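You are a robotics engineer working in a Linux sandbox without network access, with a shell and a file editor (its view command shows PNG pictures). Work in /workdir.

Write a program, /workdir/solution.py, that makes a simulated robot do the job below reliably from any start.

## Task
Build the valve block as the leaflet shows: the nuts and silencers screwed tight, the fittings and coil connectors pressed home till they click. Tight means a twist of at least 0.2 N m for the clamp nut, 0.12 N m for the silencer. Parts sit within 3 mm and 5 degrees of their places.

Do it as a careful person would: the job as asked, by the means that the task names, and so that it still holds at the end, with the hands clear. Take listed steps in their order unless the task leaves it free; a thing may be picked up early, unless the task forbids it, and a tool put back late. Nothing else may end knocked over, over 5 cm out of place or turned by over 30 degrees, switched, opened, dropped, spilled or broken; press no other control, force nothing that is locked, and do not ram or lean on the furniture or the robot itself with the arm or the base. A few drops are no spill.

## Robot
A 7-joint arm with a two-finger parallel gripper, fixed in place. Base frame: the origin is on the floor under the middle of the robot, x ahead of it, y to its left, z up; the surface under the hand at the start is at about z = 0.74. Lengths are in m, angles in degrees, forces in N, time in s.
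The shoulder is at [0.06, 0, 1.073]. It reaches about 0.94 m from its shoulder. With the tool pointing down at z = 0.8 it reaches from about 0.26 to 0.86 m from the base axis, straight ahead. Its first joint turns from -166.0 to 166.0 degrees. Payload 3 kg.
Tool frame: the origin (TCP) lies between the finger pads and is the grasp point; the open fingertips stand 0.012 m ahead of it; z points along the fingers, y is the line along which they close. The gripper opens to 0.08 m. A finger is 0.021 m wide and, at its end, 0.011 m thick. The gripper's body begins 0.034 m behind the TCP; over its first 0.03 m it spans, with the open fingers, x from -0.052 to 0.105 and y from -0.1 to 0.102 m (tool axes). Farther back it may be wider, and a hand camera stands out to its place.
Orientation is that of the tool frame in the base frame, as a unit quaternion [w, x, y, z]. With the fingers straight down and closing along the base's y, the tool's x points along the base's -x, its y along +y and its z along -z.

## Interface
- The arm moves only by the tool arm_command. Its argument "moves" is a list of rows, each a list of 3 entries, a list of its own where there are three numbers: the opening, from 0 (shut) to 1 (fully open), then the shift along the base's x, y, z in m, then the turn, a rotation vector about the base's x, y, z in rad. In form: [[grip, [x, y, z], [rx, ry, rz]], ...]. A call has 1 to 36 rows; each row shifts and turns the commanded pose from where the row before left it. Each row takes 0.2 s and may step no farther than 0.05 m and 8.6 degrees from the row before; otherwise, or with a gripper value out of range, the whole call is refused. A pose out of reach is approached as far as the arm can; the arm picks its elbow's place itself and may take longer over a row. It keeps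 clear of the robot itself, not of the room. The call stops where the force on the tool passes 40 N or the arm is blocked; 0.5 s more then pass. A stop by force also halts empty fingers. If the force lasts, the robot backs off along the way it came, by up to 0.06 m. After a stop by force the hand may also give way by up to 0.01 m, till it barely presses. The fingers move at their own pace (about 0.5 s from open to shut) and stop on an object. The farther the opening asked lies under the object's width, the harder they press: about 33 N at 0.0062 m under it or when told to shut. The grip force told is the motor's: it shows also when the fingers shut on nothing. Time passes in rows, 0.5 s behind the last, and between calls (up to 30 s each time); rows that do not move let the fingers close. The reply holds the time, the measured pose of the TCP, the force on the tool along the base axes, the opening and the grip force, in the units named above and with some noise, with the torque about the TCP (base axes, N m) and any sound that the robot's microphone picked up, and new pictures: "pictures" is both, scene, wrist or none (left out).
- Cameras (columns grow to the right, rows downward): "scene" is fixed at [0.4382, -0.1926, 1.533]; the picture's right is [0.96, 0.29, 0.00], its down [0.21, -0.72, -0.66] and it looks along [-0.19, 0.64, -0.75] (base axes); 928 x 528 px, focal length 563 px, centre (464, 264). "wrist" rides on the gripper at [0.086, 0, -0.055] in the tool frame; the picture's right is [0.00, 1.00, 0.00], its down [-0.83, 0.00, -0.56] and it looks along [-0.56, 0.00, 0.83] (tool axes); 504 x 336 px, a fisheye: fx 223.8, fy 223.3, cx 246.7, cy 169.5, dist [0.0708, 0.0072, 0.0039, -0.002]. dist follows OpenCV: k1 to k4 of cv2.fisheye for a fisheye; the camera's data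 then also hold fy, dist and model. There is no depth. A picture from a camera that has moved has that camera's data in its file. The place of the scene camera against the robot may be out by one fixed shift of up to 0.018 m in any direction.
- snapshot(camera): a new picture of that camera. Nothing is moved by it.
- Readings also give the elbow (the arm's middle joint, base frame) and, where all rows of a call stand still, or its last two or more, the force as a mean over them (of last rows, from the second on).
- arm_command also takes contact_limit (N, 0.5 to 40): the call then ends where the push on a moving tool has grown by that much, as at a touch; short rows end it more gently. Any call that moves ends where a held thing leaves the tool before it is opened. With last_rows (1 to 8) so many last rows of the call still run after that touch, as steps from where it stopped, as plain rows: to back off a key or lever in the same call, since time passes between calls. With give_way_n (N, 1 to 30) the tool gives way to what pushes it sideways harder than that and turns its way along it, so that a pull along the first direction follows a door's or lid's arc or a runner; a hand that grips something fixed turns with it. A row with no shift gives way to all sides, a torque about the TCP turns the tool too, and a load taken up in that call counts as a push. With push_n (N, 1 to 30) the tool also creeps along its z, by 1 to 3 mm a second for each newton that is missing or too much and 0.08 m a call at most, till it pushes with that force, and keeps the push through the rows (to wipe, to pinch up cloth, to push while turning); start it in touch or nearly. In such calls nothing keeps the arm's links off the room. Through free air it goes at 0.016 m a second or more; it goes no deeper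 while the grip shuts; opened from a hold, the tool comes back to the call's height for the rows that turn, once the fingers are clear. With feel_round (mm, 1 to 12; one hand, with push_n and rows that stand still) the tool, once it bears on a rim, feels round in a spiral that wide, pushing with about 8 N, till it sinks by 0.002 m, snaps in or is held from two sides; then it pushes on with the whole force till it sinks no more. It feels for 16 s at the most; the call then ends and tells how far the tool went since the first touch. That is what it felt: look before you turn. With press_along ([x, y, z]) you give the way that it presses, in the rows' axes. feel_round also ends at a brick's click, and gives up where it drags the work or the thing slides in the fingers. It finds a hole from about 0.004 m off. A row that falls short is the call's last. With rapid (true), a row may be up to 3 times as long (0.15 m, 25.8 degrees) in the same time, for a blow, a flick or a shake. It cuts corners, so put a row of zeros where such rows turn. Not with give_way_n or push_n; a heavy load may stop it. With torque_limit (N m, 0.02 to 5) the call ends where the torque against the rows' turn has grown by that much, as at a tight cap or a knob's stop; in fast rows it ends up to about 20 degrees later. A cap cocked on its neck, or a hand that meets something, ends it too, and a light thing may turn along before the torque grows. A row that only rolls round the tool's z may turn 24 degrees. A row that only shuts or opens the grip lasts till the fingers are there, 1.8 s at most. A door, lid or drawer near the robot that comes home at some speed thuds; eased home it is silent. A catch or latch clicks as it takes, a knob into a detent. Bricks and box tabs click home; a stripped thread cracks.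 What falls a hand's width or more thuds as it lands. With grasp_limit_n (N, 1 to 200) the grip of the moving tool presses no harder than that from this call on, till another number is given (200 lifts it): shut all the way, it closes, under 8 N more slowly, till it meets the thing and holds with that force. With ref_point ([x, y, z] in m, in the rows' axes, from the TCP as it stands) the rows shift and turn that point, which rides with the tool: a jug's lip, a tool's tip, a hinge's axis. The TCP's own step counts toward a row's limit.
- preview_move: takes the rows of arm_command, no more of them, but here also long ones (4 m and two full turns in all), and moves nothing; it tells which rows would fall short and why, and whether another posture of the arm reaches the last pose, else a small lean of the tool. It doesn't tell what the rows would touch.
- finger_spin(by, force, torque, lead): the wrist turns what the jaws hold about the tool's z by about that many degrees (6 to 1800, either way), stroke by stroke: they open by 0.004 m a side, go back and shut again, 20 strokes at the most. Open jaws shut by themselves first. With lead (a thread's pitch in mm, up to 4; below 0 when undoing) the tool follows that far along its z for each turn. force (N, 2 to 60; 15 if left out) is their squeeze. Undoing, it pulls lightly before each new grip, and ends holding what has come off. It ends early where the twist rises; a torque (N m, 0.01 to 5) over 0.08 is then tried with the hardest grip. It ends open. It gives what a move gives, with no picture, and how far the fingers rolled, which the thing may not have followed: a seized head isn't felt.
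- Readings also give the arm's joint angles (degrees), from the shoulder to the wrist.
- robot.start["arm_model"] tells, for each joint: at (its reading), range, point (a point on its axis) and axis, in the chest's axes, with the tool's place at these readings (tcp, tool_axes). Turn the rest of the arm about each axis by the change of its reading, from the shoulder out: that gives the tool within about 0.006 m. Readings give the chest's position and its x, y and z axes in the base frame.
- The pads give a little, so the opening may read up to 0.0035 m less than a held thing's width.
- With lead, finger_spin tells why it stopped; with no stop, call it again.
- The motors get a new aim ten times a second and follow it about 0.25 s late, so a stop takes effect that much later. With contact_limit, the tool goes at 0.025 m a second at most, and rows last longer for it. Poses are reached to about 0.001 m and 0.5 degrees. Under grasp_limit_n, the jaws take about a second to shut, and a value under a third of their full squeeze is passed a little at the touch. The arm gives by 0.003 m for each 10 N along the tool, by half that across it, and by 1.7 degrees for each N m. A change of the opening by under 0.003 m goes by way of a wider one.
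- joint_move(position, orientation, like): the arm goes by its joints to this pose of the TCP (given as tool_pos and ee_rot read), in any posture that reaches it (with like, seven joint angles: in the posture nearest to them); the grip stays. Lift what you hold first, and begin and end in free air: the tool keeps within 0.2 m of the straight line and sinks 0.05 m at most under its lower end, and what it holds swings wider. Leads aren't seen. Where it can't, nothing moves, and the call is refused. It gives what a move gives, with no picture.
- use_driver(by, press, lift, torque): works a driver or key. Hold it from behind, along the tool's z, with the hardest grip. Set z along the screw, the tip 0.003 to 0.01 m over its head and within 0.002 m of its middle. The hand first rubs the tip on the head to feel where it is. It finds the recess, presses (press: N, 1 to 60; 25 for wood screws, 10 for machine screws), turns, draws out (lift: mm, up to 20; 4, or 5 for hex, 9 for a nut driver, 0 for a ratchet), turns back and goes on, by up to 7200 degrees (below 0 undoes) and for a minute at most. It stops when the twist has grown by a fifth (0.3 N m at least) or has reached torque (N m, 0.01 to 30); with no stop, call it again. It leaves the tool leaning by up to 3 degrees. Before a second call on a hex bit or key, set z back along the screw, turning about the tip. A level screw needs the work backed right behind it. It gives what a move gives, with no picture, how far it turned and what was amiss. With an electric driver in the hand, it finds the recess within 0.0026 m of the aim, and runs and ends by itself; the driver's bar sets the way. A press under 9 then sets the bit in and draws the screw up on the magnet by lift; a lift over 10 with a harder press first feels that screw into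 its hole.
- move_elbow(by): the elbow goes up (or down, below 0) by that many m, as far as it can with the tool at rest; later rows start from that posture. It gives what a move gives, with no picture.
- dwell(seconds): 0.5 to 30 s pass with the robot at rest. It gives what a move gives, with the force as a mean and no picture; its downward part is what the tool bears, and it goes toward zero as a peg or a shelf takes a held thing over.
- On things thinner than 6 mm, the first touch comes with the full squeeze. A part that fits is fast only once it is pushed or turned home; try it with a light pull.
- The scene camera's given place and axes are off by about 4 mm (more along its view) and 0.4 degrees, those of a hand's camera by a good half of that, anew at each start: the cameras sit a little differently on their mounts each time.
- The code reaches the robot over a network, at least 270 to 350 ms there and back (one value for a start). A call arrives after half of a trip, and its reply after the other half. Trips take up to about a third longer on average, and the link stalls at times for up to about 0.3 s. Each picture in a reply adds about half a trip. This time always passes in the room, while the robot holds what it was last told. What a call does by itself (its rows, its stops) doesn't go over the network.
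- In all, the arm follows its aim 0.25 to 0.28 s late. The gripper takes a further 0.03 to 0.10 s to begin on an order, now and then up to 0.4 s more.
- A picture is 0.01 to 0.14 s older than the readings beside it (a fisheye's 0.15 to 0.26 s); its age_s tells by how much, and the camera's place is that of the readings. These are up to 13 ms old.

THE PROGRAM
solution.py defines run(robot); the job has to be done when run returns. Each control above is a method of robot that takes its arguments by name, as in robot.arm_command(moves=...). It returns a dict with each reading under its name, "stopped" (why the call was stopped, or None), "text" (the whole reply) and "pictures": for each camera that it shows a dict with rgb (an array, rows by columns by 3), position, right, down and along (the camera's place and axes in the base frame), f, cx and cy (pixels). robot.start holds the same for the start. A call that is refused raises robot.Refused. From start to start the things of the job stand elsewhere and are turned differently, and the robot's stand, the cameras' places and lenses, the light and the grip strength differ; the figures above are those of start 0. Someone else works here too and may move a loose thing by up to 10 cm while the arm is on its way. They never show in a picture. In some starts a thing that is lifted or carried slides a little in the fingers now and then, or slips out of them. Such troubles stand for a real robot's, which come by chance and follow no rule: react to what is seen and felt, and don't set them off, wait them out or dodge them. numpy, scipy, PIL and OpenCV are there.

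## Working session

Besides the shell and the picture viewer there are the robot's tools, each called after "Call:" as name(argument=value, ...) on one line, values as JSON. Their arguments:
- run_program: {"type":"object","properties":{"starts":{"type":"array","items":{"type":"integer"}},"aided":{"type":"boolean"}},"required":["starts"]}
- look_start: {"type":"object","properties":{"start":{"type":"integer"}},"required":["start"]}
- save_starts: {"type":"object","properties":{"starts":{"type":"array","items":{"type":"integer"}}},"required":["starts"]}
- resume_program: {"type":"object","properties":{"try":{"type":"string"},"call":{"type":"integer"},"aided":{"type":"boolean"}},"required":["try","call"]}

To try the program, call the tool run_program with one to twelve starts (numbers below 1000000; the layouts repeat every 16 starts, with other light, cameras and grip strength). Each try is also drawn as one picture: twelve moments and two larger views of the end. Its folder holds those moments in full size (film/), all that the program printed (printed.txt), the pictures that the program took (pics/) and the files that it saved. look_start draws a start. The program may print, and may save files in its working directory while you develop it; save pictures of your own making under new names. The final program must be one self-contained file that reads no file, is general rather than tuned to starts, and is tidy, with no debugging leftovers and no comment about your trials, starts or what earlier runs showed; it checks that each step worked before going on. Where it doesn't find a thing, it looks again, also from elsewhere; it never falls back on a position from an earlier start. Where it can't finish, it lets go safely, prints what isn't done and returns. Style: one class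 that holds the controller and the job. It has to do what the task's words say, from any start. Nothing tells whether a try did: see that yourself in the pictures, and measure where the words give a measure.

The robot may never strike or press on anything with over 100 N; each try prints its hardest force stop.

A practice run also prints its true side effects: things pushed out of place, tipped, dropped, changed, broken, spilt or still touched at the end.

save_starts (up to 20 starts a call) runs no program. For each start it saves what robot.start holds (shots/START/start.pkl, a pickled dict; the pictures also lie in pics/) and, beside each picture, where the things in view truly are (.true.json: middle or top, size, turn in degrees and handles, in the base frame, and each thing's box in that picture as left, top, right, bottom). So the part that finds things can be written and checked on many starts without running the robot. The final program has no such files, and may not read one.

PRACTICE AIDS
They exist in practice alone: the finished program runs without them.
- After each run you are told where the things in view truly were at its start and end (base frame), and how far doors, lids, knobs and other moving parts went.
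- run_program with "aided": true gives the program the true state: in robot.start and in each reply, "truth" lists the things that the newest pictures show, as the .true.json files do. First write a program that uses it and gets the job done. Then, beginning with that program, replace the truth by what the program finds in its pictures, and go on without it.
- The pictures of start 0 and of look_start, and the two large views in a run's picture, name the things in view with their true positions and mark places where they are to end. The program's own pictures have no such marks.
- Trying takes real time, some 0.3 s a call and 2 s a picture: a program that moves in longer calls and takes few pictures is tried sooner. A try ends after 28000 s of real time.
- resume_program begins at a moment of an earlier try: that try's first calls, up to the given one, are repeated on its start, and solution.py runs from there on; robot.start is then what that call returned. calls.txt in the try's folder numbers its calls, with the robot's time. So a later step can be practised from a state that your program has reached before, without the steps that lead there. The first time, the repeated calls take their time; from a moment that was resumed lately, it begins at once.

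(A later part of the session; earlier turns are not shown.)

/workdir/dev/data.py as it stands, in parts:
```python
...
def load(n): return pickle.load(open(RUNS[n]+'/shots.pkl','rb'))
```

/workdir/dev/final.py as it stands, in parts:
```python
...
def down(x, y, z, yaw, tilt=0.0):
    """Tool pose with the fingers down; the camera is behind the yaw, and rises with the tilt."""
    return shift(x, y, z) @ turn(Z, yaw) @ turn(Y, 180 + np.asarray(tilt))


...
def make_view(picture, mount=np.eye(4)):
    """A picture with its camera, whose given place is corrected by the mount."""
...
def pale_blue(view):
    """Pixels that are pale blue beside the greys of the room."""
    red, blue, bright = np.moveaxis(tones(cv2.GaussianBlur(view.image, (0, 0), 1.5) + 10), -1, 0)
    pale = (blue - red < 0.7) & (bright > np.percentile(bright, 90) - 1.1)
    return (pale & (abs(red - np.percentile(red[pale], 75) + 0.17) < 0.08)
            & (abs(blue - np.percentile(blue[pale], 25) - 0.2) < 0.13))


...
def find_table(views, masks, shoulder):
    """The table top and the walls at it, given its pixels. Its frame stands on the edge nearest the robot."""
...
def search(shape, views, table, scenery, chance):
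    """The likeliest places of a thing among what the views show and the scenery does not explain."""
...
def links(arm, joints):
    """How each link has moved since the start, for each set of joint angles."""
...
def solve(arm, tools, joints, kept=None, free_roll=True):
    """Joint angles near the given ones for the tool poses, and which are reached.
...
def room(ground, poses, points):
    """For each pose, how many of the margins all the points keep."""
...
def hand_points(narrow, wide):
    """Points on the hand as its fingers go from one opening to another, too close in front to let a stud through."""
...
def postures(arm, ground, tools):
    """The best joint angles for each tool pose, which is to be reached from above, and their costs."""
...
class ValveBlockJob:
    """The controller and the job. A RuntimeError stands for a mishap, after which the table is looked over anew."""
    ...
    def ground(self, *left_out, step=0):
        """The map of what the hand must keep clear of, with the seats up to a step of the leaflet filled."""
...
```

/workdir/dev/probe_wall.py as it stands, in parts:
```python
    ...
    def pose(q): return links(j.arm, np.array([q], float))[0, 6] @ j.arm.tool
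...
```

```bash
cd /workdir; ls runs | tail -30; cat runs/036_start401/log.txt | head -60; cat runs/036_start401/printed.txt | head
```

```text
032_start314
032_start315
032_start316
032_start317
032_start318
032_start319
032_start320
032_start321
032_start322
032_start323
033_start313
034_start313
035_start313
035_start329
035_start345
035_start361
036_start400
036_start401
036_start402
036_start403
036_start404
036_start405
036_start406
036_start407
036_start408
036_start410
036_start411
036_start415
037_start401
037_start403
#2 12s arm_c 17x [377.2 14.4 -76.7] r60 g80  -> [324.8 344.5 279.4] lean 0v yaw -60.0 F[0.5 0.1 -0.2] Tz-0.01 w80.2 g0  
#3 14s move_  by=0.3 -> [324.5 344.4 279.2] lean 0v yaw -60.0 F[-0.2 -0.1 -0.4] Tz-0.02 w80.2 g0  out of reach, approached as far as the arm can: row 1
#4 16s arm_c 8x [0.0 0.0 0.0] r60 g80  -> [323.9 345.3 280.4] lean 0v yaw -120.0 F[0.2 0.2 -0.3] Tz-0.02 w80.2 g0  
#5 18s move_  by=0.3 -> [324.1 345.0 279.7] lean 0v yaw -120.2 F[0.1 -0.1 -0.2] Tz0.02 w80.2 g0  out of reach, approached as far as the arm can: row 1
#6 20s arm_c 8x [0.0 0.0 0.0] r60 g80  -> [323.7 345.5 280.2] lean 0v yaw -180.2 F[-0.1 0.2 0.1] Tz0.01 w80.2 g0  
#7 22s move_  by=0.3 -> [323.8 345.4 279.9] lean 0v yaw -180.0 F[1.0 0.0 -0.3] Tz0.02 w80.2 g0  out of reach, approached as far as the arm can: row 1
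#8 24s arm_c 8x [0.0 0.0 0.0] r60 g80  -> [323.8 345.6 280.2] lean 0v yaw -240.2 F[0.2 0.0 -0.4] Tz0.01 w80.2 g0  
#9 26s move_  by=0.3 -> [324.1 345.4 280.0] lean 0v yaw -240.0 F[0.3 0.4 -1.0] Tz-0.01 w80.2 g0  out of reach, approached as far as the arm can: row 1
#10 27s arm_c 3x [0.0 0.0 0.0] r16 g80  -> [323.9 345.3 280.3] lean 0v yaw -256.5 F[-0.1 -0.3 -0.5] Tz0.03 w80.2 g0  
#11 28s move_  by=0.3 -> [323.9 345.4 280.2] lean 0v yaw -256.4 F[-0.6 0.0 0.2] Tz-0.03 w80.2 g0  out of reach, approached as far as the arm can: row 1
#12 30s arm_c 1x [0.0 0.0 0.0] r3 g80  -> [323.5 345.6 280.1] lean 0v yaw -253.5 F[-0.6 0.4 0.1] Tz0.00 w80.2 g0  
#13 31s move_  by=0.3 -> [323.9 345.4 280.1] lean 0v yaw -253.6 F[-0.2 0.1 -0.5] Tz-0.03 w80.2 g0  out of reach, approached as far as the arm can: row 1
#15 33s arm_c 1x [0.8 -0.8 -0.0] r1 g80  -> [324.9 344.2 280.6] lean 0v yaw -252.3 F[0.3 0.8 -0.1] Tz0.01 w80.2 g0  
#16 34s move_  by=0.3 -> [324.9 344.4 280.7] lean 0v yaw -252.3 F[-0.3 -0.1 -0.2] Tz-0.02 w80.2 g0  out of reach, approached as far as the arm can: row 1
#17 35s arm_c 1x [0.0 0.0 0.0] r6 g80  -> [324.9 344.4 280.7] lean 0v yaw -257.7 F[-0.4 -0.2 0.2] Tz0.03 w80.2 g0  
#18 36s move_  by=0.3 -> [324.9 344.4 280.8] lean 0v yaw -257.7 F[-1.2 0.2 -0.4] Tz-0.04 w80.2 g0  out of reach, approached as far as the arm can: row 1
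#19 38s arm_c 1x [0.0 0.0 0.0] r0 g80  -> [324.9 344.4 280.7] lean 0v yaw -257.7 F[0.0 0.3 -0.4] Tz-0.01 w80.2 g0  
#20 39s move_  by=0.3 -> [325.2 344.4 279.7] lean 0v yaw -257.7 F[0.3 -0.4 0.4] Tz0.02 w80.2 g0  out of reach, approached as far as the arm can: row 1
#21 40s arm_c 1x [0.0 0.0 0.0] r1 g80  -> [325.0 344.4 280.7] lean 0v yaw -257.2 F[-0.1 -0.3 0.1] Tz0.01 w80.2 g0  
#22 41s move_  by=0.3 -> [325.1 344.4 280.7] lean 0v yaw -257.2 F[0.2 1.3 0.2] Tz-0.03 w80.2 g0  out of reach, approached as far as the arm can: row 1
#23 42s arm_c 1x [0.0 0.0 0.0] r1 g80  -> [325.0 344.4 280.7] lean 0v yaw -256.2 F[-0.2 0.4 -1.0] Tz-0.01 w80.2 g0  
#24 43s move_  by=0.3 -> [325.1 344.4 280.7] lean 0v yaw -256.2 F[-0.3 -0.4 -0.9] Tz0.00 w80.2 g0  out of reach, approached as far as the arm can: row 1
#25 44s arm_c 1x [0.0 0.0 0.0] r0 g80  -> [325.0 344.4 280.8] lean 0v yaw -256.2 F[0.6 -0.9 0.7] Tz0.03 w80.2 g0  
#26 45s move_  by=0.3 -> [325.1 344.4 280.7] lean 0v yaw -256.2 F[-0.6 0.0 -0.9] Tz0.00 w80.2 g0  out of reach, approached as far as the arm can: row 1
#28 47s arm_c 1x [0.0 0.0 0.0] r1 g80  -> [324.8 344.6 280.7] lean 0v yaw -254.9 F[0.7 0.7 -0.2] Tz-0.01 w80.2 g0  
#29 48s move_  by=0.3 -> [324.7 344.6 280.5] lean 0v yaw -254.9 F[0.0 0.1 1.4] Tz0.03 w80.2 g0  out of reach, approached as far as the arm can: row 1
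#30 49s arm_c 1x [0.0 0.0 0.0] r1 g80  -> [324.6 344.6 280.5] lean 0v yaw -254.0 F[0.0 -1.0 -0.1] Tz-0.02 w80.2 g0  
#31 50s move_  by=0.3 -> [324.7 344.6 280.5] lean 0v yaw -254.1 F[-0.6 0.3 0.2] Tz0.01 w80.2 g0  out of reach, approached as far as the arm can: row 1
#32 52s arm_c 1x [0.0 0.0 0.0] r1 g80  -> [324.8 344.5 280.4] lean 0v yaw -253.5 F[0.7 0.4 -0.3] Tz-0.01 w80.2 g0  
#33 53s move_  by=0.3 -> [324.7 344.5 280.5] lean 0v yaw -253.6 F[0.0 0.2 0.0] Tz-0.01 w80.2 g0  out of reach, approached as far as the arm can: row 1
#34 54s arm_c 1x [0.0 0.0 0.0] r1 g80  -> [324.7 344.5 280.4] lean 0v yaw -252.5 F[-0.1 -0.3 0.2] Tz-0.01 w80.2 g0  
#35 55s move_  by=0.3 -> [324.7 344.5 280.5] lean 0v yaw -252.6 F[0.6 0.5 0.2] Tz0.03 w80.2 g0  out of reach, approached as far as the arm can: row 1
#36 56s arm_c 1x [0.0 0.0 0.0] r0 g80  -> [324.7 344.5 280.5] lean 0v yaw -252.6 F[-0.5 -0.7 -0.7] Tz0.00 w80.2 g0  
#37 57s move_  by=0.3 -> [324.8 344.5 280.4] lean 0v yaw -252.6 F[0.4 -0.8 0.8] Tz0.01 w80.2 g0  out of reach, approached as far as the arm can: row 1
#38 58s arm_c 1x [0.0 0.0 0.0] r4 g80  -> [324.7 344.6 279.7] lean 0v yaw -256.5 F[-0.8 0.0 -0.2] Tz-0.02 w80.2 g0  
#39 60s move_  by=0.3 -> [324.7 344.7 280.1] lean 0v yaw -256.5 F[0.6 -0.7 0.8] Tz0.02 w80.2 g0  out of reach, approached as far as the arm can: row 1
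#41 62s arm_c 1x [-0.0 -0.1 0.0] r0 g80  -> [324.7 344.7 280.1] lean 0v yaw -256.5 F[-0.3 0.6 -0.2] Tz-0.03 w80.2 g0  
#42 63s move_  by=0.3 -> [324.7 344.7 280.1] lean 0v yaw -256.5 F[-0.4 -0.4 0.0] Tz0.01 w80.2 g0  out of reach, approached as far as the arm can: row 1
#43 64s arm_c 1x [0.0 0.0 0.0] r0 g80  -> [324.7 344.7 280.2] lean 0v yaw -256.0 F[-0.8 0.2 -0.1] Tz-0.02 w80.2 g0  
#44 65s move_  by=0.3 -> [324.7 344.7 280.1] lean 0v yaw -256.0 F[-0.1 0.1 -0.5] Tz-0.02 w80.2 g0  out of reach, approached as far as the arm can: row 1
#45 66s arm_c 1x [0.0 0.0 0.0] r1 g80  -> [324.6 344.9 280.3] lean 0v yaw -255.5 F[-0.8 0.5 0.3] Tz0.02 w80.2 g0  
#46 67s move_  by=0.3 -> [324.9 344.7 280.1] lean 0v yaw -255.5 F[-0.2 -0.6 0.0] Tz-0.02 w80.2 g0  out of reach, approached as far as the arm can: row 1
#47 68s arm_c 1x [0.0 0.0 0.0] r1 g80  -> [324.9 344.6 280.1] lean 0v yaw -254.7 F[-0.4 -0.2 -0.5] Tz-0.01 w80.2 g0  
#48 69s move_  by=0.3 -> [324.9 344.6 280.1] lean 0v yaw -254.7 F[0.2 0.0 -0.3] Tz-0.04 w80.2 g0  out of reach, approached as far as the arm can: row 1
#49 70s arm_c 1x [0.0 0.0 0.0] r0 g80  -> [324.9 344.6 280.1] lean 0v yaw -254.7 F[-0.3 -0.8 0.5] Tz0.01 w80.2 g0  
#50 71s move_  by=0.3 -> [324.9 344.6 280.1] lean 0v yaw -254.7 F[0.2 0.0 -0.6] Tz0.00 w80.2 g0  out of reach, approached as far as the arm can: row 1
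#51 72s arm_c 1x [0.0 0.0 0.0] r1 g80  -> [324.7 344.0 279.9] lean 0v yaw -253.7 F[-0.5 -0.3 -0.1] Tz0.01 w80.2 g0  
#52 74s move_  by=0.3 -> [324.7 344.0 279.9] lean 0v yaw -253.9 F[0.1 -0.2 -0.4] Tz0.01 w80.2 g0  out of reach, approached as far as the arm can: row 1
#54 75s arm_c 1x [0.1 -0.0 0.0] r1 g80  -> [324.7 344.1 279.9] lean 0v yaw -253.3 F[-0.5 0.2 0.1] Tz-0.01 w80.2 g0  
#55 76s move_  by=0.3 -> [324.7 344.0 279.9] lean 0v yaw -253.4 F[-0.1 -0.6 0.3] Tz0.05 w80.2 g0  out of reach, approached as far as the arm can: row 1
#56 78s arm_c 1x [0.0 0.0 0.0] r1 g80  -> [324.5 344.2 279.8] lean 0v yaw -252.3 F[0.0 0.1 -1.6] Tz0.02 w80.2 g0  
#57 79s move_  by=0.3 -> [324.6 344.2 279.6] lean 0v yaw -252.3 F[0.2 -0.4 1.1] Tz0.04 w80.2 g0  out of reach, approached as far as the arm can: row 1
#58 80s arm_c 1x [0.0 0.0 0.0] r4 g80  -> [324.5 344.2 279.8] lean 0v yaw -256.4 F[0.4 0.3 -0.6] Tz-0.01 w80.2 g0  
#59 81s move_  by=0.3 -> [324.5 344.2 279.7] lean 0v yaw -256.2 F[0.1 0.0 -0.1] Tz-0.02 w80.2 g0  out of reach, approached as far as the arm can: row 1
#60 82s arm_c 1x [0.0 0.0 0.0] r0 g80  -> [324.5 344.2 279.7] lean 0v yaw -256.2 F[-0.1 -0.6 -0.6] Tz-0.01 w80.2 g0  mean force: [-0.12, 0.16, -0.11]
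#61 83s move_  by=0.3 -> [324.5 344.2 279.7] lean 0v yaw -256.2 F[-0.7 0.0 -0.1] Tz-0.01 w80.2 g0  out of reach, approached as far as the arm can: row 1
#62 84s arm_c 1x [0.0 0.0 0.0] r0 g80  -> [324.5 344.2 279.7] lean 0v yaw -256.2 F[-0.3 -0.5 1.0] Tz-0.04 w80.2 g0  mean force: [0.12, 0.08, -0.18]
#63 86s move_  by=0.3 -> [324.5 344.2 279.7] lean 0v yaw -256.2 F[0.8 0.6 0.1] Tz0.02 w80.2 g0  out of reach, approached as far as the arm can: row 1
#64 87s arm_c 1x [0.0 0.0 0.0] r0 g80  -> [324.5 344.2 279.7] lean 0v yaw -256.2 F[0.0 -0.2 -0.2] Tz-0.01 w80.2 g0  mean force: [-0.04, -0.35, 0.23]
#65 88s move_  by=0.3 -> [324.5 344.2 279.7] lean 0v yaw -256.2 F[0.0 0.0 -0.1] Tz0.01 w80.2 g0  out of reach, approached as far as the arm can: row 1
Setback: the arm does not come over the table.
Setback: the arm does not come over the table.
Setback: the arm does not come over the table.
Setback: the arm does not come over the table.
Setback: the arm does not come over the table.
Setback: the arm does not come over the table.
Setback: the arm does not come over the table.
Setback: the arm does not come over the table.
Setback: the arm does not come over the table.
Setback: the arm does not come over the table.
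```

```bash
cd /workdir; cat > dev/sj.py <<'E'
import pickle, glob, numpy as np, re, os
seen={}
for f in sorted(glob.glob('runs/*/start.pkl'))+sorted(glob.glob('shots/*/start.pkl')):
    m=re.search(r'start(\d+)/|shots/(\d+)/',f); n=int(m.group(1) or m.group(2))
    s=pickle.load(open(f,'rb'))
    if s['t']==0: seen[n]=(s['joint angles'],s['tool_pos'],s['elbow'],s['chest position'])
for n in sorted(seen,key=lambda n:(n%16,n)):
    q,p,e,c=seen[n]; print(n%16,n,np.round(q).astype(int),np.round(p,2),np.round(e,2),np.round(c[2],3))
E
python3 dev/sj.py; cat runs/037_start401/printed.txt
```

```text
0 0 [ 73 -33   0 155   0  58  73] [0.16 0.34 1.04] [ 0.03 -0.1   1.38] 1.073
0 16 [ 69 -28  29 144  15  61  88] [-0.01  0.4   1.07] [-0.01 -0.07  1.39] 1.073
0 160 [ 80  -3   1 126   0  57  81] [0.14 0.51 1.04] [0.07 0.06 1.39] 1.073
0 304 [ 36 -17   0 143   0  54  36] [0.41 0.26 1.03] [ 0.05 -0.01  1.4 ] 1.073
0 320 [ 48  -2   1 128   0  53  49] [0.4  0.39 1.02] [0.11 0.05 1.39] 1.073
0 400 [ 61 -18  31 133  10  63  86] [0.02 0.46 1.09] [ 0.01 -0.01  1.39] 1.073
1 1 [  10   81  126  144  -54  103 -199] [-0.06  0.33  1.1 ] [0.35 0.12 1.17] 1.073
1 17 [ 61 -28  31 143  16  62  81] [0.03 0.41 1.07] [-0.02 -0.05  1.39] 1.073
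1 33 [ 45  -2   0 129   0  53  45] [0.42 0.36 1.02] [0.11 0.05 1.39] 1.073
1 49 [ 59 -18   0 144   0  54  59] [0.28 0.37 1.03] [ 0.05 -0.01  1.4 ] 1.073
1 65 [ 71 -27  29 140  14  64  91] [-0.03  0.41  1.09] [-0.01 -0.06  1.39] 1.073
1 81 [ 63 -12  26 132   6  58  86] [0.06 0.48 1.06] [0.03 0.02 1.4 ] 1.073
1 97 [ 52  -6   0 127   0  59  53] [0.37 0.4  1.06] [0.09 0.04 1.4 ] 1.073
1 161 [ 73  -6   1 133   0  53  74] [0.2  0.47 1.02] [0.07 0.05 1.4 ] 1.073
1 193 [ 58  -4   2 136   0  48  60] [0.31 0.42 0.99] [0.09 0.05 1.39] 1.073
1 305 [ 30 -12   0 143   0  48  30] [0.45 0.22 1.  ] [0.08 0.01 1.4 ] 1.073
1 321 [ 79 -26   0 153   0  53  79] [0.13 0.37 1.02] [ 0.05 -0.06  1.39] 1.073
1 401 [  10   81  127  144  -54  103 -200] [-0.05  0.33  1.1 ] [0.35 0.11 1.17] 1.073
2 2 [ 71 -25   1 141   0  64  71] [0.19 0.39 1.09] [ 0.04 -0.05  1.39] 1.073
2 18 [ 69  -4   2 134   0  50  70] [0.23 0.47 1.  ] [0.08 0.06 1.39] 1.073
2 34 [ 73 -29  12 143   6  65  81] [0.09 0.39 1.1 ] [ 0.02 -0.08  1.39] 1.073
2 50 [ 32 -13   1 139   0  54  32] [0.45 0.24 1.04] [0.07 0.01 1.4 ] 1.073
2 194 [ 74 -17   1 142   0  54  75] [0.17 0.42 1.04] [ 0.05 -0.01  1.4 ] 1.073
2 306 [  8 -37  -3 153  -2  63   6] [0.4  0.03 1.07] [-0.06 -0.02  1.38] 1.073
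2 322 [ 42 -17   1 136   0  61  43] [0.39 0.31 1.08] [ 0.05 -0.01  1.4 ] 1.073
2 402 [ 68 -14   1 138   0  56  69] [0.22 0.43 1.05] [0.06 0.   1.4 ] 1.073
3 3 [ 60 -25  37 146  18  56  84] [0.   0.41 1.03] [-0.02 -0.04  1.39] 1.073
3 19 [ 50  -1   0 129   0  52  51] [0.39 0.4  1.01] [0.11 0.06 1.39] 1.073
3 35 [ 35 -19   2 139   1  61  37] [0.41 0.26 1.07] [ 0.03 -0.01  1.4 ] 1.073
3 51 [ 76  -8   1 127   0  60  77] [0.17 0.49 1.07] [0.07 0.04 1.4 ] 1.073
3 67 [ 56  -2   0 125   0  57  56] [0.35 0.43 1.05] [0.1  0.06 1.39] 1.073
3 179 [ 63 -15  30 145  10  49  86] [0.03 0.44 1.  ] [0.02 0.01 1.4 ] 1.073
3 307 [ 50  -7   1 130   0  57  51] [0.37 0.39 1.05] [0.09 0.04 1.4 ] 1.073
3 323 [  5  -7   0 135   0  52   5] [0.54 0.05 1.01] [0.11 0.01 1.4 ] 1.073
3 403 [ 56  -2   0 126   0  55  56] [0.35 0.44 1.03] [0.1  0.06 1.39] 1.073
4 4 [ 32 -40 -12 153  -8  67  27] [0.38 0.11 1.08] [-0.05 -0.09  1.37] 1.073
4 20 [ 27 -20   2 141   1  59  28] [0.44 0.21 1.06] [ 0.04 -0.01  1.4 ] 1.073
4 164 [ 55  -2   0 127   0  55  55] [0.36 0.43 1.03] [0.1  0.06 1.39] 1.073
4 196 [ 73 -30   1 156   1  54  73] [0.16 0.35 1.02] [ 0.03 -0.08  1.39] 1.073
4 308 [ 62  -9   0 132   0  57  62] [0.29 0.43 1.05] [0.08 0.03 1.4 ] 1.073
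4 404 [ 64 -12  26 132   6  59  87] [0.05 0.48 1.06] [0.03 0.02 1.4 ] 1.073
5 5 [ 68  -2   0 133   0  49  68] [0.24 0.47 0.99] [0.09 0.07 1.39] 1.073
5 21 [ 20 -26   0 158   0  47  20] [0.4  0.13 0.99] [-0.   -0.02  1.39] 1.073
5 165 [ 81   3   0 124   0  53  82] [0.14 0.54 1.01] [0.07 0.1  1.39] 1.073
5 181 [ 48  -2   1 128   0  54  49] [0.4  0.39 1.02] [0.11 0.06 1.39] 1.073
5 197 [ 75 -20   0 148   0  51  75] [0.17 0.4  1.02] [ 0.05 -0.03  1.4 ] 1.073
5 309 [ 51  -2   2 134   0  49  53] [0.36 0.4  0.99] [0.1  0.06 1.39] 1.073
5 405 [ 62 -24  36 144  17  57  86] [-0.01  0.41  1.04] [-0.02 -0.04  1.39] 1.073
6 6 [ 28 -16   1 144   0  52  29] [0.44 0.21 1.02] [ 0.05 -0.    1.4 ] 1.073
6 22 [ 15 -20 -45 145 -18  51 -16] [ 0.43 -0.22  1.  ] [ 0.02 -0.07  1.39] 1.073
6 38 [ 41 -20   0 136   0  64  41] [0.39 0.29 1.1 ] [ 0.04 -0.02  1.4 ] 1.073
6 54 [ 50 -23  -5 139  -2  63  46] [0.36 0.3  1.09] [ 0.04 -0.04  1.4 ] 1.073
6 70 [ 63  -9   0 129   0  60  63] [0.28 0.44 1.07] [0.07 0.03 1.4 ] 1.073
6 182 [ 35 -15   0 145   0  50  35] [0.42 0.25 1.01] [ 0.06 -0.    1.4 ] 1.073
6 198 [ 28 -23   0 152   0  51  28] [0.41 0.18 1.01] [ 0.02 -0.02  1.4 ] 1.073
6 310 [ 24 -34   1 156   1  58  24] [0.38 0.15 1.04] [-0.04 -0.04  1.38] 1.073
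6 406 [ 64 -22   1 149   1  53  64] [0.23 0.37 1.02] [ 0.04 -0.03  1.4 ] 1.073
7 7 [ 58 -10   0 127   0  64  58] [0.32 0.42 1.09] [0.07 0.02 1.4 ] 1.073
7 23 [ 81   2   0 129   0  49  82] [0.14 0.52 0.99] [0.07 0.09 1.38] 1.073
7 183 [ 21 -22   2 154   1  48  22] [0.42 0.15 1.  ] [ 0.02 -0.01  1.4 ] 1.073
7 311 [ 30 -15   0 145   0  50  30] [0.43 0.22 1.01] [ 0.06 -0.    1.4 ] 1.073
7 407 [ 50 -21  45 136  17  59  85] [-0.    0.45  1.05] [-0.02 -0.    1.39] 1.073
8 8 [ 77  -3  19 134   1  49  95] [0.01 0.5  1.  ] [0.05 0.07 1.39] 1.073
8 24 [ 71  -9 -10 127  -2  62  62] [0.31 0.44 1.08] [0.09 0.03 1.4 ] 1.073
8 184 [ 38 -15   2 134   0  61  39] [0.42 0.29 1.08] [0.06 0.   1.4 ] 1.073
8 200 [ 73 -24  11 142   5  61  81] [0.1  0.41 1.08] [ 0.03 -0.05  1.39] 1.073
8 312 [ 32 -26   0 144   0  62  32] [0.4  0.21 1.08] [ 0.   -0.03  1.39] 1.073
8 408 [ 73 -22  12 148   6  54  81] [0.09 0.41 1.03] [ 0.03 -0.04  1.4 ] 1.073
9 9 [ 66 -18   0 137   0  61  66] [0.24 0.41 1.08] [ 0.05 -0.02  1.4 ] 1.073
9 25 [ 44  -8   0 136   0  52  44] [0.4  0.33 1.02] [0.09 0.03 1.4 ] 1.073
9 41 [  7 -17   0 150   0  47   7] [0.47 0.05 0.99] [ 0.05 -0.    1.4 ] 1.073
9 57 [ 17 -19   1 144   0  55  17] [0.47 0.13 1.04] [ 0.04 -0.01  1.4 ] 1.073
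9 73 [  6 -12   0 139   0  53   7] [0.52 0.05 1.03] [ 0.08 -0.    1.4 ] 1.073
9 89 [ 23  -6   0 134   0  52  23] [0.51 0.19 1.02] [0.11 0.02 1.4 ] 1.073
9 185 [ 70  -6   1 129   0  57  72] [0.22 0.48 1.05] [0.07 0.05 1.39] 1.073
9 313 [ 77 -30   7 155   4  55  81] [0.1  0.36 1.03] [ 0.03 -0.08  1.39] 1.073
9 329 [ 19 -36  -3 150  -2  66  18] [0.4  0.09 1.09] [-0.05 -0.05  1.38] 1.073
9 345 [ 38 -10   0 143   0  47  38] [0.42 0.28 0.99] [0.08 0.02 1.4 ] 1.073
9 361 [ 14 -18   0 147   0  52  14] [0.47 0.1  1.02] [ 0.04 -0.01  1.4 ] 1.073
10 10 [ 52  -1   1 129   0  52  53] [0.37 0.41 1.01] [0.11 0.06 1.39] 1.073
10 26 [ 43 -24  -5 144  -2  60  39] [0.38 0.25 1.07] [ 0.02 -0.04  1.39] 1.073
10 170 [ 61 -14  26 129   7  64  83] [0.07 0.48 1.09] [0.03 0.01 1.4 ] 1.073
10 314 [ 73 -23  14 141   6  61  82] [0.08 0.42 1.08] [ 0.02 -0.04  1.4 ] 1.073
10 410 [ 20  -8   0 139   0  50  20] [0.5  0.16 1.01] [0.09 0.01 1.4 ] 1.073
11 11 [ 76 -20   8 145   3  54  81] [0.11 0.42 1.03] [ 0.04 -0.02  1.4 ] 1.073
11 27 [ 54 -24  47 149  23  50  83] [-0.01  0.4   0.99] [-0.04 -0.03  1.38] 1.073
11 43 [ 54  -5   0 121   0  64  55] [0.36 0.43 1.09] [0.09 0.04 1.4 ] 1.073
11 59 [ 12 -23   2 143   1  60  13] [0.46 0.1  1.07] [ 0.01 -0.01  1.4 ] 1.073
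11 75 [ 42  -1   1 131   0  50  42] [0.44 0.35 1.  ] [0.12 0.05 1.39] 1.073
11 187 [ 73 -28  11 146   6  62  80] [0.09 0.39 1.07] [ 0.02 -0.07  1.39] 1.073
11 315 [ 80  -9   1 141   0  48  81] [0.13 0.45 1.  ] [0.06 0.03 1.4 ] 1.073
11 411 [ 76 -30   1 155   1  55  76] [0.14 0.35 1.03] [ 0.04 -0.08  1.39] 1.073
11 1003 [ 65 -27  28 146  14  59  83] [0.03 0.4  1.05] [-0.01 -0.06  1.39] 1.073
11 1019 [ 53 -23  -7 139  -3  63  48] [0.35 0.3  1.09] [ 0.04 -0.04  1.4 ] 1.073
11 1035 [ 79 -16   1 144   0  52  80] [0.13 0.43 1.02] [ 0.05 -0.01  1.4 ] 1.073
12 12 [ 30  -6   0 135   0  51  30] [0.48 0.24 1.01] [0.1  0.03 1.4 ] 1.073
12 28 [ 64 -29   1 155   1  54  65] [0.21 0.33 1.03] [ 0.02 -0.08  1.39] 1.073
12 172 [ 16 -14   0 147   0  48  16] [0.47 0.12 0.99] [ 0.06 -0.    1.4 ] 1.073
12 300 [ 20 -31   2 148   1  63  20] [0.41 0.14 1.08] [-0.03 -0.03  1.39] 1.073
12 316 [ 76  -3   0 135   0  49  76] [0.18 0.48 0.99] [0.07 0.07 1.39] 1.073
13 13 [ 51  -2   0 127   0  55  52] [0.38 0.41 1.03] [0.1  0.06 1.39] 1.073
13 29 [ 78 -29   2 155   1  54  78] [0.13 0.36 1.02] [ 0.04 -0.08  1.39] 1.073
13 173 [ 50 -16  -6 140  -2  55  46] [0.38 0.31 1.04] [ 0.06 -0.01  1.4 ] 1.073
13 205 [ 74 -24   1 141   0  63  75] [0.17 0.4  1.09] [ 0.05 -0.05  1.4 ] 1.073
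13 301 [ 36 -12  66 136  14  49  92] [-0.05  0.47  0.99] [-0.01  0.04  1.39] 1.073
13 317 [ 78 -20   4 151   2  49  80] [0.12 0.4  1.  ] [ 0.05 -0.03  1.4 ] 1.073
14 14 [  4 -36   0 150   0  66   4] [0.41 0.02 1.09] [-0.06 -0.01  1.38] 1.073
14 30 [ 10 -18   0 140   0  58  10] [0.49 0.08 1.06] [ 0.04 -0.    1.4 ] 1.073
14 174 [ 22 -34 -10 156  -7  58  17] [0.4  0.07 1.04] [-0.04 -0.06  1.38] 1.073
14 302 [  8 -14   0 148   0  47   8] [0.48 0.06 0.99] [ 0.06 -0.    1.4 ] 1.073
14 318 [ 55  -1   0 127   0  54  56] [0.36 0.43 1.03] [0.1  0.06 1.39] 1.073
15 15 [ 21 -36  -4 151  -3  64  19] [0.4  0.1  1.08] [-0.05 -0.05  1.38] 1.073
15 31 [  0 -11   0 132   0  60   0] [0.54 0.   1.07] [ 0.08 -0.    1.4 ] 1.073
15 207 [  9 -28   0 156   0  52   9] [0.42 0.06 1.01] [-0.01 -0.01  1.39] 1.073
15 303 [  6  -8   0 127   0  61   6] [0.56 0.05 1.08] [0.09 0.01 1.4 ] 1.073
15 319 [ 61  -4   2 121   0  63  62] [0.31 0.47 1.09] [0.09 0.06 1.39] 1.073
15 415 [ 62 -31   1 150   1  60  63] [0.23 0.33 1.06] [ 0.02 -0.08  1.39] 1.073
glide [-36 86 111 137 -71 101 -196] [0.3586, -0.1204, 1.1252]
elbow [-49 53 110 140 -52 73 -208] [0.2735, -0.127, 1.2846]
glide [-54 44 112 140 -45 68 -153] [0.2436, -0.1164, 1.3187]
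elbow [-101 17 154 144 -10 53 -180] [0.0936, -0.0303, 1.3934]
glide [-88 20 142 143 -15 54 -116] [0.1156, -0.0446, 1.391]
elbow [-100 18 153 144 -10 53 -120] [0.0942, -0.0296, 1.397]
Traceback (most recent call last):
  File "solution.py", line 1871, in run
    j.go(j.table.pose @ down(0, 115, 215, 90)); print('go', _f(j.joints, 0), j.now['elbow'])
    ~~~~^^^^^^^^^^^^^^^^^^^^^^^^^^^^^^^^^^^^^^
  File "solution.py", line 1141, in go
    tools, joints = plan_route(self.arm, ground, np.array([self.aim, goal]), np.r_[[self.joints], last],
                    ~~~~~~~~~~^^^^^^^^^^^^^^^^^^^^^^^^^^^^^^^^^^^^^^^^^^^^^^^^^^^^^^^^^^^^^^^^^^^^^^^^^^
  File "solution.py", line 849, in plan_route
    raise RuntimeError('no clear way for the hand')
RuntimeError: no clear way for the hand
```

```bash
cd /workdir/dev; ls ../runs/037_start401 ../runs/037_start401/pics | head -30; cat view.py | head -50; cat t3.py | head -40
```

```text
../runs/037_start401:
calls.txt
film
film.png
log.txt
pics
printed.txt
solution.py

../runs/037_start401/pics:
000_scene.json
000_scene.png
000_wrist.json
000_wrist.png
001_scene.json
001_scene.png
import sys,pickle,json; sys.path.insert(0,'/workdir/dev')
from final import *
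import final, os
_p='/tmp/shapes.pkl'
if os.path.exists(_p) and os.path.getmtime(_p)>os.path.getmtime('/workdir/src/b_models.py'): SH=pickle.load(open(_p,'rb'))
else: SH=make_shapes(); pickle.dump(SH,open(_p,'wb'))
final.make_shapes=lambda:SH
def looks(run):
    out={}
    with open(f'/workdir/runs/{run}/looks.pkl','rb') as f:
        while True:
            try: s=pickle.load(f); out[s['count']]=s
            except EOFError: return out
def picture(run,k):
    d=f'/workdir/runs/{run}/pics/'; f=sorted((x for x in os.listdir(d) if x.endswith('wrist.json')),key=lambda x:int(x.split('_')[0]))[k+1]
    p=json.load(open(d+f)); p['rgb']=cv2.imread(d+f[:-4]+'png')[...,::-1]; return p
class Replay(ValveBlockJob):
    def __init__(s,run):
        s.run,s.looks=run,looks(run)
        super().__init__(Record(Refused=KeyError,start=pickle.load(open(f'/workdir/runs/{run}/start.pkl','rb')),snapshot=lambda camera:{'pictures':{'wrist':picture(run,list(s.looks).index(s.n))}}))
    tool=property(lambda s:s.st['tool'] if hasattr(s,'st') else tool_pose(s.now))
    def at(s,n):
        s.n=n; st=s.st=s.looks[n]; s.mount,s.aim,s.step,s.grasp=st['mount'],st['aim'],st['step'],st['grasp']; s.table=Record(**st['table'])
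        s.now=dict(s.now,width=st['width'],**{'joint angles':st['q']}); s.opening=s.width=1000*st['width']
        for k,d in zip(s.seats,st['done']): k.done,k.part=d,None
        for t,(name,P,k) in zip(s.things,st['things']):
            t.pose=P; t.seat=None if k is None else s.seats[k]
            if t.seat: t.seat.part=t
        s.held=None if st['held'] is None else s.things[st['held']]
        return s.look()
    def draw(s,view,things=None,scale=2):
        im=cv2.resize(np.uint8(view.image[...,::-1].clip(0,255)),None,fx=scale,fy=scale,interpolation=cv2.INTER_CUBIC); s.expect([view])
        for t in things or s.things:
            if t.pose is None: continue
            L=inv(view.pose)@t.pose; P=apply(L,t.shape.edges.points); px=project(view,P)
            ok=edges_in_sight(t.shape.solids,t.shape.edges,inv(L)[:3,3])&(length(P)<view.depth.ravel()[pixel_index(view,px)]+2)
            for p in px[ok]: cv2.circle(im,(int((p.real+.5)*scale),int((p.imag+.5)*scale)),0,(255,0,255),-1)
        cv2.putText(im,f'{s.run} #{s.n}',(60,20),0,.6,(0,255,255),2); return im
def sheet(ims,cols,name='/workdir/pics/s.png'):
    ims=list(ims)
    while len(ims)%cols: ims.append(ims[0]*0)
    cv2.imwrite(name,np.vstack([np.hstack(ims[k:k+cols]) for k in range(0,len(ims),cols)]))
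if __name__=='__main__':
    j=Replay(sys.argv[1]); ns=[int(a) for a in sys.argv[2:]]; sc=2 if len(ns)<2 else 1.5
    sheet([j.draw(j.at(max(k for k in j.looks if k<=n)),scale=sc) for n in ns],min(2,len(ns)))
from view import *
import sys
for run, n in (('035_start345', 307), ('032_start319', 30), ('032_start323', 30), ('032_start312', 30), ('032_start316', 30)):
    j = Replay(run); j.at(max(k for k in j.looks if k <= n) if n > 100 else sorted(j.looks)[11]); g = j.ground(); pts = hand_points(7, 7); rng = np.random.default_rng(0)
    if n == 307:
        part = [t for t in j.things if t.name == 'red valve'][0]
        plan = j.plan(part); goal = plan.start @ plan.approach; last, c = postures(j.arm, g, goal[None])
        print(plan_route(j.arm, g, np.array([j.aim, goal]), np.r_[[j.joints], last], 215, pts, j.hub, DETOURS)[1].round())
    def sample(z):
        while True:
            t = j.table.pose @ down(rng.uniform(-.45, .45) * j.table.width, rng.uniform(20, 400), z, rng.uniform(0, 360), 0)
            t = stepped(t, np.zeros(3), (z < 100) * rng.choice([0, 0, 10, 20, 30, 40]) * unit(np.r_[rng.normal(size=2), 0]))
            c = rate(j.arm, g, t[None, None], [pts])[0, 0]
            if c < 20: return t, postures(j.arm, g, t[None])[0][0]
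    bad = {}
    for za, zb in (215, 30), (60, 215), (60, 30):
        bad[za, zb] = 0
        for k in range(60):
            (a, qa), (b, qb) = sample(za), sample(zb)
            try: plan_route(j.arm, g, np.array([a, b]), np.array([qa, qb]), max(min(za, 140), zb, 60), pts, j.hub, DETOURS)
            except RuntimeError: bad[za, zb] += 1; print('  ', za, zb, qa.round(), qb.round())
    print(run, bad, flush=True)
```

```bash
cd /workdir/dev; cat > t5.py <<'E'
from view import *
run='036_start401'
st=pickle.load(open(f'/workdir/runs/{run}/start.pkl','rb'))
d='/workdir/runs/037_start401/pics/'
p=json.load(open(d+'001_scene.json')); p['rgb']=cv2.imread(d+'001_scene.png')[...,::-1]
j=ValveBlockJob(Record(Refused=KeyError,start=st))
view=make_view(p); j.table=find_table([view],[pale_blue(view)],j.arm.pivots[0])
print(j.table.pose.round(2), j.table.width, j.table.depth, j.arm.limits)
g=j.ground(); goal=j.table.pose@down(0,115,215,90)
last,c=postures(j.arm,g,goal[None]); print(last.round(),c)
q=np.array([-100,18,153,144,-10,53,-120.])
aim=links(j.arm,q[None])[0,6]@j.arm.tool; print(aim.round(2))
Q=np.linspace(q,last[0],11); m=links(j.arm,Q); P=m[:,6]@j.arm.tool
print(np.c_[Q.round(),P[:,:3,3].round(),P[:,2,2].round(2)])
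print(room(g,m[:,5],j.arm.wrist), room(g,P,hand_points(80,80)))
print(solve(j.arm,np.array([aim,goal]),np.array([q,last[0]]),free_roll=False))
E
export OMP_NUM_THREADS=1; python3 t5.py
```

```text
[[  0.72   0.7    0.   243.96]
 [ -0.7    0.72   0.   263.4 ]
 [  0.     0.     1.     0.  ]
 [  0.     0.     0.     1.  ]] 712.4875888882618 629.6240523888739 [[-164.  164.]
 [ -56.   99.]
 [-164.  164.]
 [  32.  177.]
 [-164.  164.]
 [ -33.  179.]
 [-209.  119.]]
[[ 53.  -9.   0. 148.  -0.  41.   7.]] [0.17241379]
[[ 1.0000e+00  0.0000e+00 -1.0000e-02  3.2226e+02]
 [ 0.0000e+00 -1.0000e+00 -1.0000e-02  3.4186e+02]
 [-1.0000e-02  1.0000e-02 -1.0000e+00  2.7992e+02]
 [ 0.0000e+00  0.0000e+00  0.0000e+00  1.0000e+00]]
[[-100.     18.    153.    144.    -10.     53.   -120.    322.    342.
   280.     -1.  ]
 [ -85.     15.    138.    144.     -9.     52.   -107.    312.    344.
   244.     -1.  ]
 [ -69.     13.    122.    145.     -8.     51.    -95.    302.    343.
   209.     -0.99]
 [ -54.     10.    107.    145.     -7.     49.    -82.    296.    337.
   180.     -0.98]
 [ -39.      7.     92.    146.     -6.     48.    -69.    295.    330.
   159.     -0.97]
 [ -24.      5.     76.    146.     -5.     47.    -57.    298.    324.
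   148.     -0.97]
 [  -8.      2.     61.    146.     -4.     46.    -44.    305.    321.
   148.     -0.97]
 [   7.     -1.     46.    147.     -3.     45.    -31.    313.    323.
   157.     -0.98]
 [  22.     -3.     31.    147.     -2.     43.    -19.    319.    328.
   174.     -0.99]
 [  37.     -6.     15.    147.     -1.     42.     -6.    323.    336.
   194.     -1.  ]
 [  53.     -9.      0.    148.     -0.     41.      7.    324.    346.
   215.     -1.  ]]
[5 5 5 5 5 5 5 5 5 5 5] [5 5 5 5 5 5 5 5 5 5 5]
(array([[-1.00000000e+02,  1.80000000e+01,  1.53000000e+02,
         1.44000000e+02, -1.00000000e+01,  5.30000000e+01,
        -1.20000000e+02],
       [ 5.26522933e+01, -8.75971807e+00, -6.31008019e-11,
         1.47814878e+02, -1.88857086e-02,  4.09478221e+01,
         6.72411373e+00]]), array([ True,  True]))
```

```bash
cd /workdir; cat runs/037_start403/printed.txt; grep -n "leant\|blocked" runs/036_start403/log.txt | cut -c1-420; cat dev/t4.py
```

```text
like [64 30 4 105 8 62 -159]
at [-188 144 130] [64 30 4 105 8 62 -159] balls [-213 -284 -241 -239] wc [-155 133 353] F [0.4 0.0 -1.0]
touch [-288 145 129] [70 37 6 94 9 65 -152] balls [-299 -367 -339 -336] wc [-241 138 349] F [2.8 -6.8 -0.3]
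like [65 34 2 98 11 75 -71]
at [-187 131 130] [67 34 -0 98 12 76 -72] balls [-217 -289 -242 -241] wc [-160 159 351] F [0.8 0.5 -1.0]
touch [-286 132 130] [71 41 4 86 13 79 -64] balls [-304 -372 -341 -340] wc [-246 164 349] F [-0.2 -0.3 0.9] the forearm leant on something, up to 7 N
like [66 39 -0 92 14 87 16]
at [-190 116 130] [68 39 -2 92 15 88 16] balls [-222 -294 -245 -245] wc [-164 183 343] F [0.0 0.4 0.4]
touch [-282 117 130] [72 46 2 79 17 91 24] balls [-304 -373 -339 -339] wc [-246 187 340] F [0.0 0.4 -0.4] the forearm leant on something, up to 14 N
like [66 24 -0 116 -1 50 -4]
at [-141 148 130] [67 24 -1 115 -0 50 -5] balls [-184 -254 -214 -218] wc [-127 100 349] F [0.5 0.1 -0.4]
touch [-282 149 128] [74 34 4 100 -0 56 6] balls [-307 -370 -352 -356] wc [-249 108 347] F [8.3 -10.5 -2.5]
like [49 25 25 117 -14 47 -5]
at [-215 118 131] [50 25 24 117 -14 47 -5] balls [-229 -289 -282 -285] wc [-172 71 347] F [-0.7 -0.7 0.0]
touch [-293 119 131] [56 32 25 108 -15 50 1] balls [-298 -352 -359 -361] wc [-240 78 346] F [4.2 -4.6 0.4]
like [80 28 -25 114 14 48 -5]
at [-53 195 131] [79 28 -24 114 13 48 -4] balls [-116 -190 -118 -121] wc [-58 129 346] F [-0.4 0.7 0.0]
touch [-211 195 132] [87 34 -20 101 14 54 9] balls [-253 -325 -276 -279] wc [-195 133 348] F [0.2 -0.3 0.3]
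A [-248 144 110] [66 36 7 99 7 62 -154] balls [-265 -333 -300 -299] wc [-207 137 332] F [-0.7 -1.1 0.4]
like [71 45 -0 85 17 88 20]
B [-249 115 110] [70 45 1 85 16 88 21] balls [-275 -345 -305 -305] wc [-217 185 321] F [-0.2 0.2 -0.1]
1371:  #650 1420s joint   -> [-243.4 11.7 43.5] lean 20v yaw -210.3 F[0.2 -0.8 -0.7] Tz0.03 w21.4 g43 STOP the arm was blocked; the commanded pose is no the forearm leant on something, up to 16 N
1372:  MISHAP the arm was blocked; the commanded pose is now the measured one
1374:#651 1422s arm_c 4x [0.0 0.0 20.0] r0 g0  -> [-243.8 11.2 64.7] lean 19v yaw -210.8 F[-0.3 0.1 -0.2] Tz0.00 w21.4 g43  the forearm leant on something, up to 12 N
1375:#652 1423s arm_c 4x [0.0 0.0 76.5] r0 g0  -> [-243.4 9.8 140.3] lean 20v yaw -210.8 F[-0.1 -0.1 -0.3] Tz0.00 w21.4 g43  the forearm leant on something, up to 6 N
1517:  #715 1553s joint   -> [-250.9 2.7 53.3] lean 19v yaw -195.7 F[0.5 -0.2 0.2] Tz0.01 w21.3 g43 STOP the arm was blocked (forearm on something out the forearm leant on something, up to 36 N
1518:  MISHAP the arm was blocked (forearm on something outside); the commanded pose is now the measured one
1520:#716 1554s arm_c 4x [0.0 0.0 20.0] r0 g0  -> [-251.3 0.9 72.7] lean 18v yaw -195.6 F[-0.4 0.4 0.1] Tz0.03 w21.3 g42  the forearm leant on something, up to 5 N
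1521:#717 1556s arm_c 3x [0.0 0.0 66.7] r0 g0  -> [-250.9 1.8 139.6] lean 19v yaw -195.6 F[0.7 -0.7 -0.8] Tz-0.02 w21.3 g43  the forearm leant on something, up to 11 N
1522:#718 1557s arm_c 1x [13.2 -15.0 0.0] r0 g0  -> [-233.5 -0.2 140.1] lean 18v yaw -195.6 F[-0.3 0.6 -0.5] Tz0.01 w21.3 g43  the forearm leant on something, up to 12 N
from view import *
j = Replay('036_start403'); np.set_printoptions(suppress=True, linewidth=170)
def rel(P):
    P = inv(j.manifold.pose) @ P
    return f'{P[:3, 3].round(1)} z{P[:3, 2].round(2)} lean {np.degrees(np.arccos(abs(P[2,2]))):.0f} yaw {np.degrees(np.arctan2(P[1,1], P[0,1])) - 90:.1f}'
for n, lift in (644, 47), (709, 61):
    v = j.at(n); T = inv(j.table.pose)
    part = [t for t in j.things if t.name == 'connector' and not t.seat][0]
    j.take(part, inv(part.pose) @ shift(z=-30.5) @ j.tool); j.width = 21.6
    print('tool', rel(j.tool), 'part', rel(part.pose), 'grasp', inv(j.grasp)[:3, 3].round(1), inv(j.grasp)[:3, 2].round(2))
    r, spare, end = j.choose_place(); print('chosen', rel(r)); g = j.ground()
    rs, ends, ex = j.parking_places(part, g); L = inv(j.manifold.pose) @ rs
    yaw = np.degrees(np.arctan2(L[:, 1, 1], L[:, 0, 1])) - 90; lean = np.degrees(np.arccos(L[:, 2, 2].clip(-1, 1)))
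    for k in np.flatnonzero((length(L[:, :2, 3] - (-250.5, 1)) < 3) & (abs(yaw + 89.7) < 2) & (abs(lean - (30 if n == 644 else 20)) < 1)):
        goal = rs[k] @ j.grasp; last, c = postures(j.arm, g, goal[None]); print(' cand', rel(rs[k]), '| goal', rel(goal), last.round(), c)
        if c[0] == np.inf: continue
        pts = np.r_[releasing_hand(j.width), apply(inv(j.grasp), part.shape.edges.points)]
        tools, q = plan_route(j.arm, g, np.array([shift(z=-19) @ j.tool, goal]), np.r_[[j.joints], last], goal[2, 3] + 25, pts, j.hub, DETOURS)
        print(q.round(), tools[:, 2, 3].round())
        for m in links(j.arm, np.linspace(q[0], q[1], 6)): print('    ', rel(m[6] @ j.arm.tool), apply(T @ m[5], j.arm.wrist)[:, 0].min().round())
```

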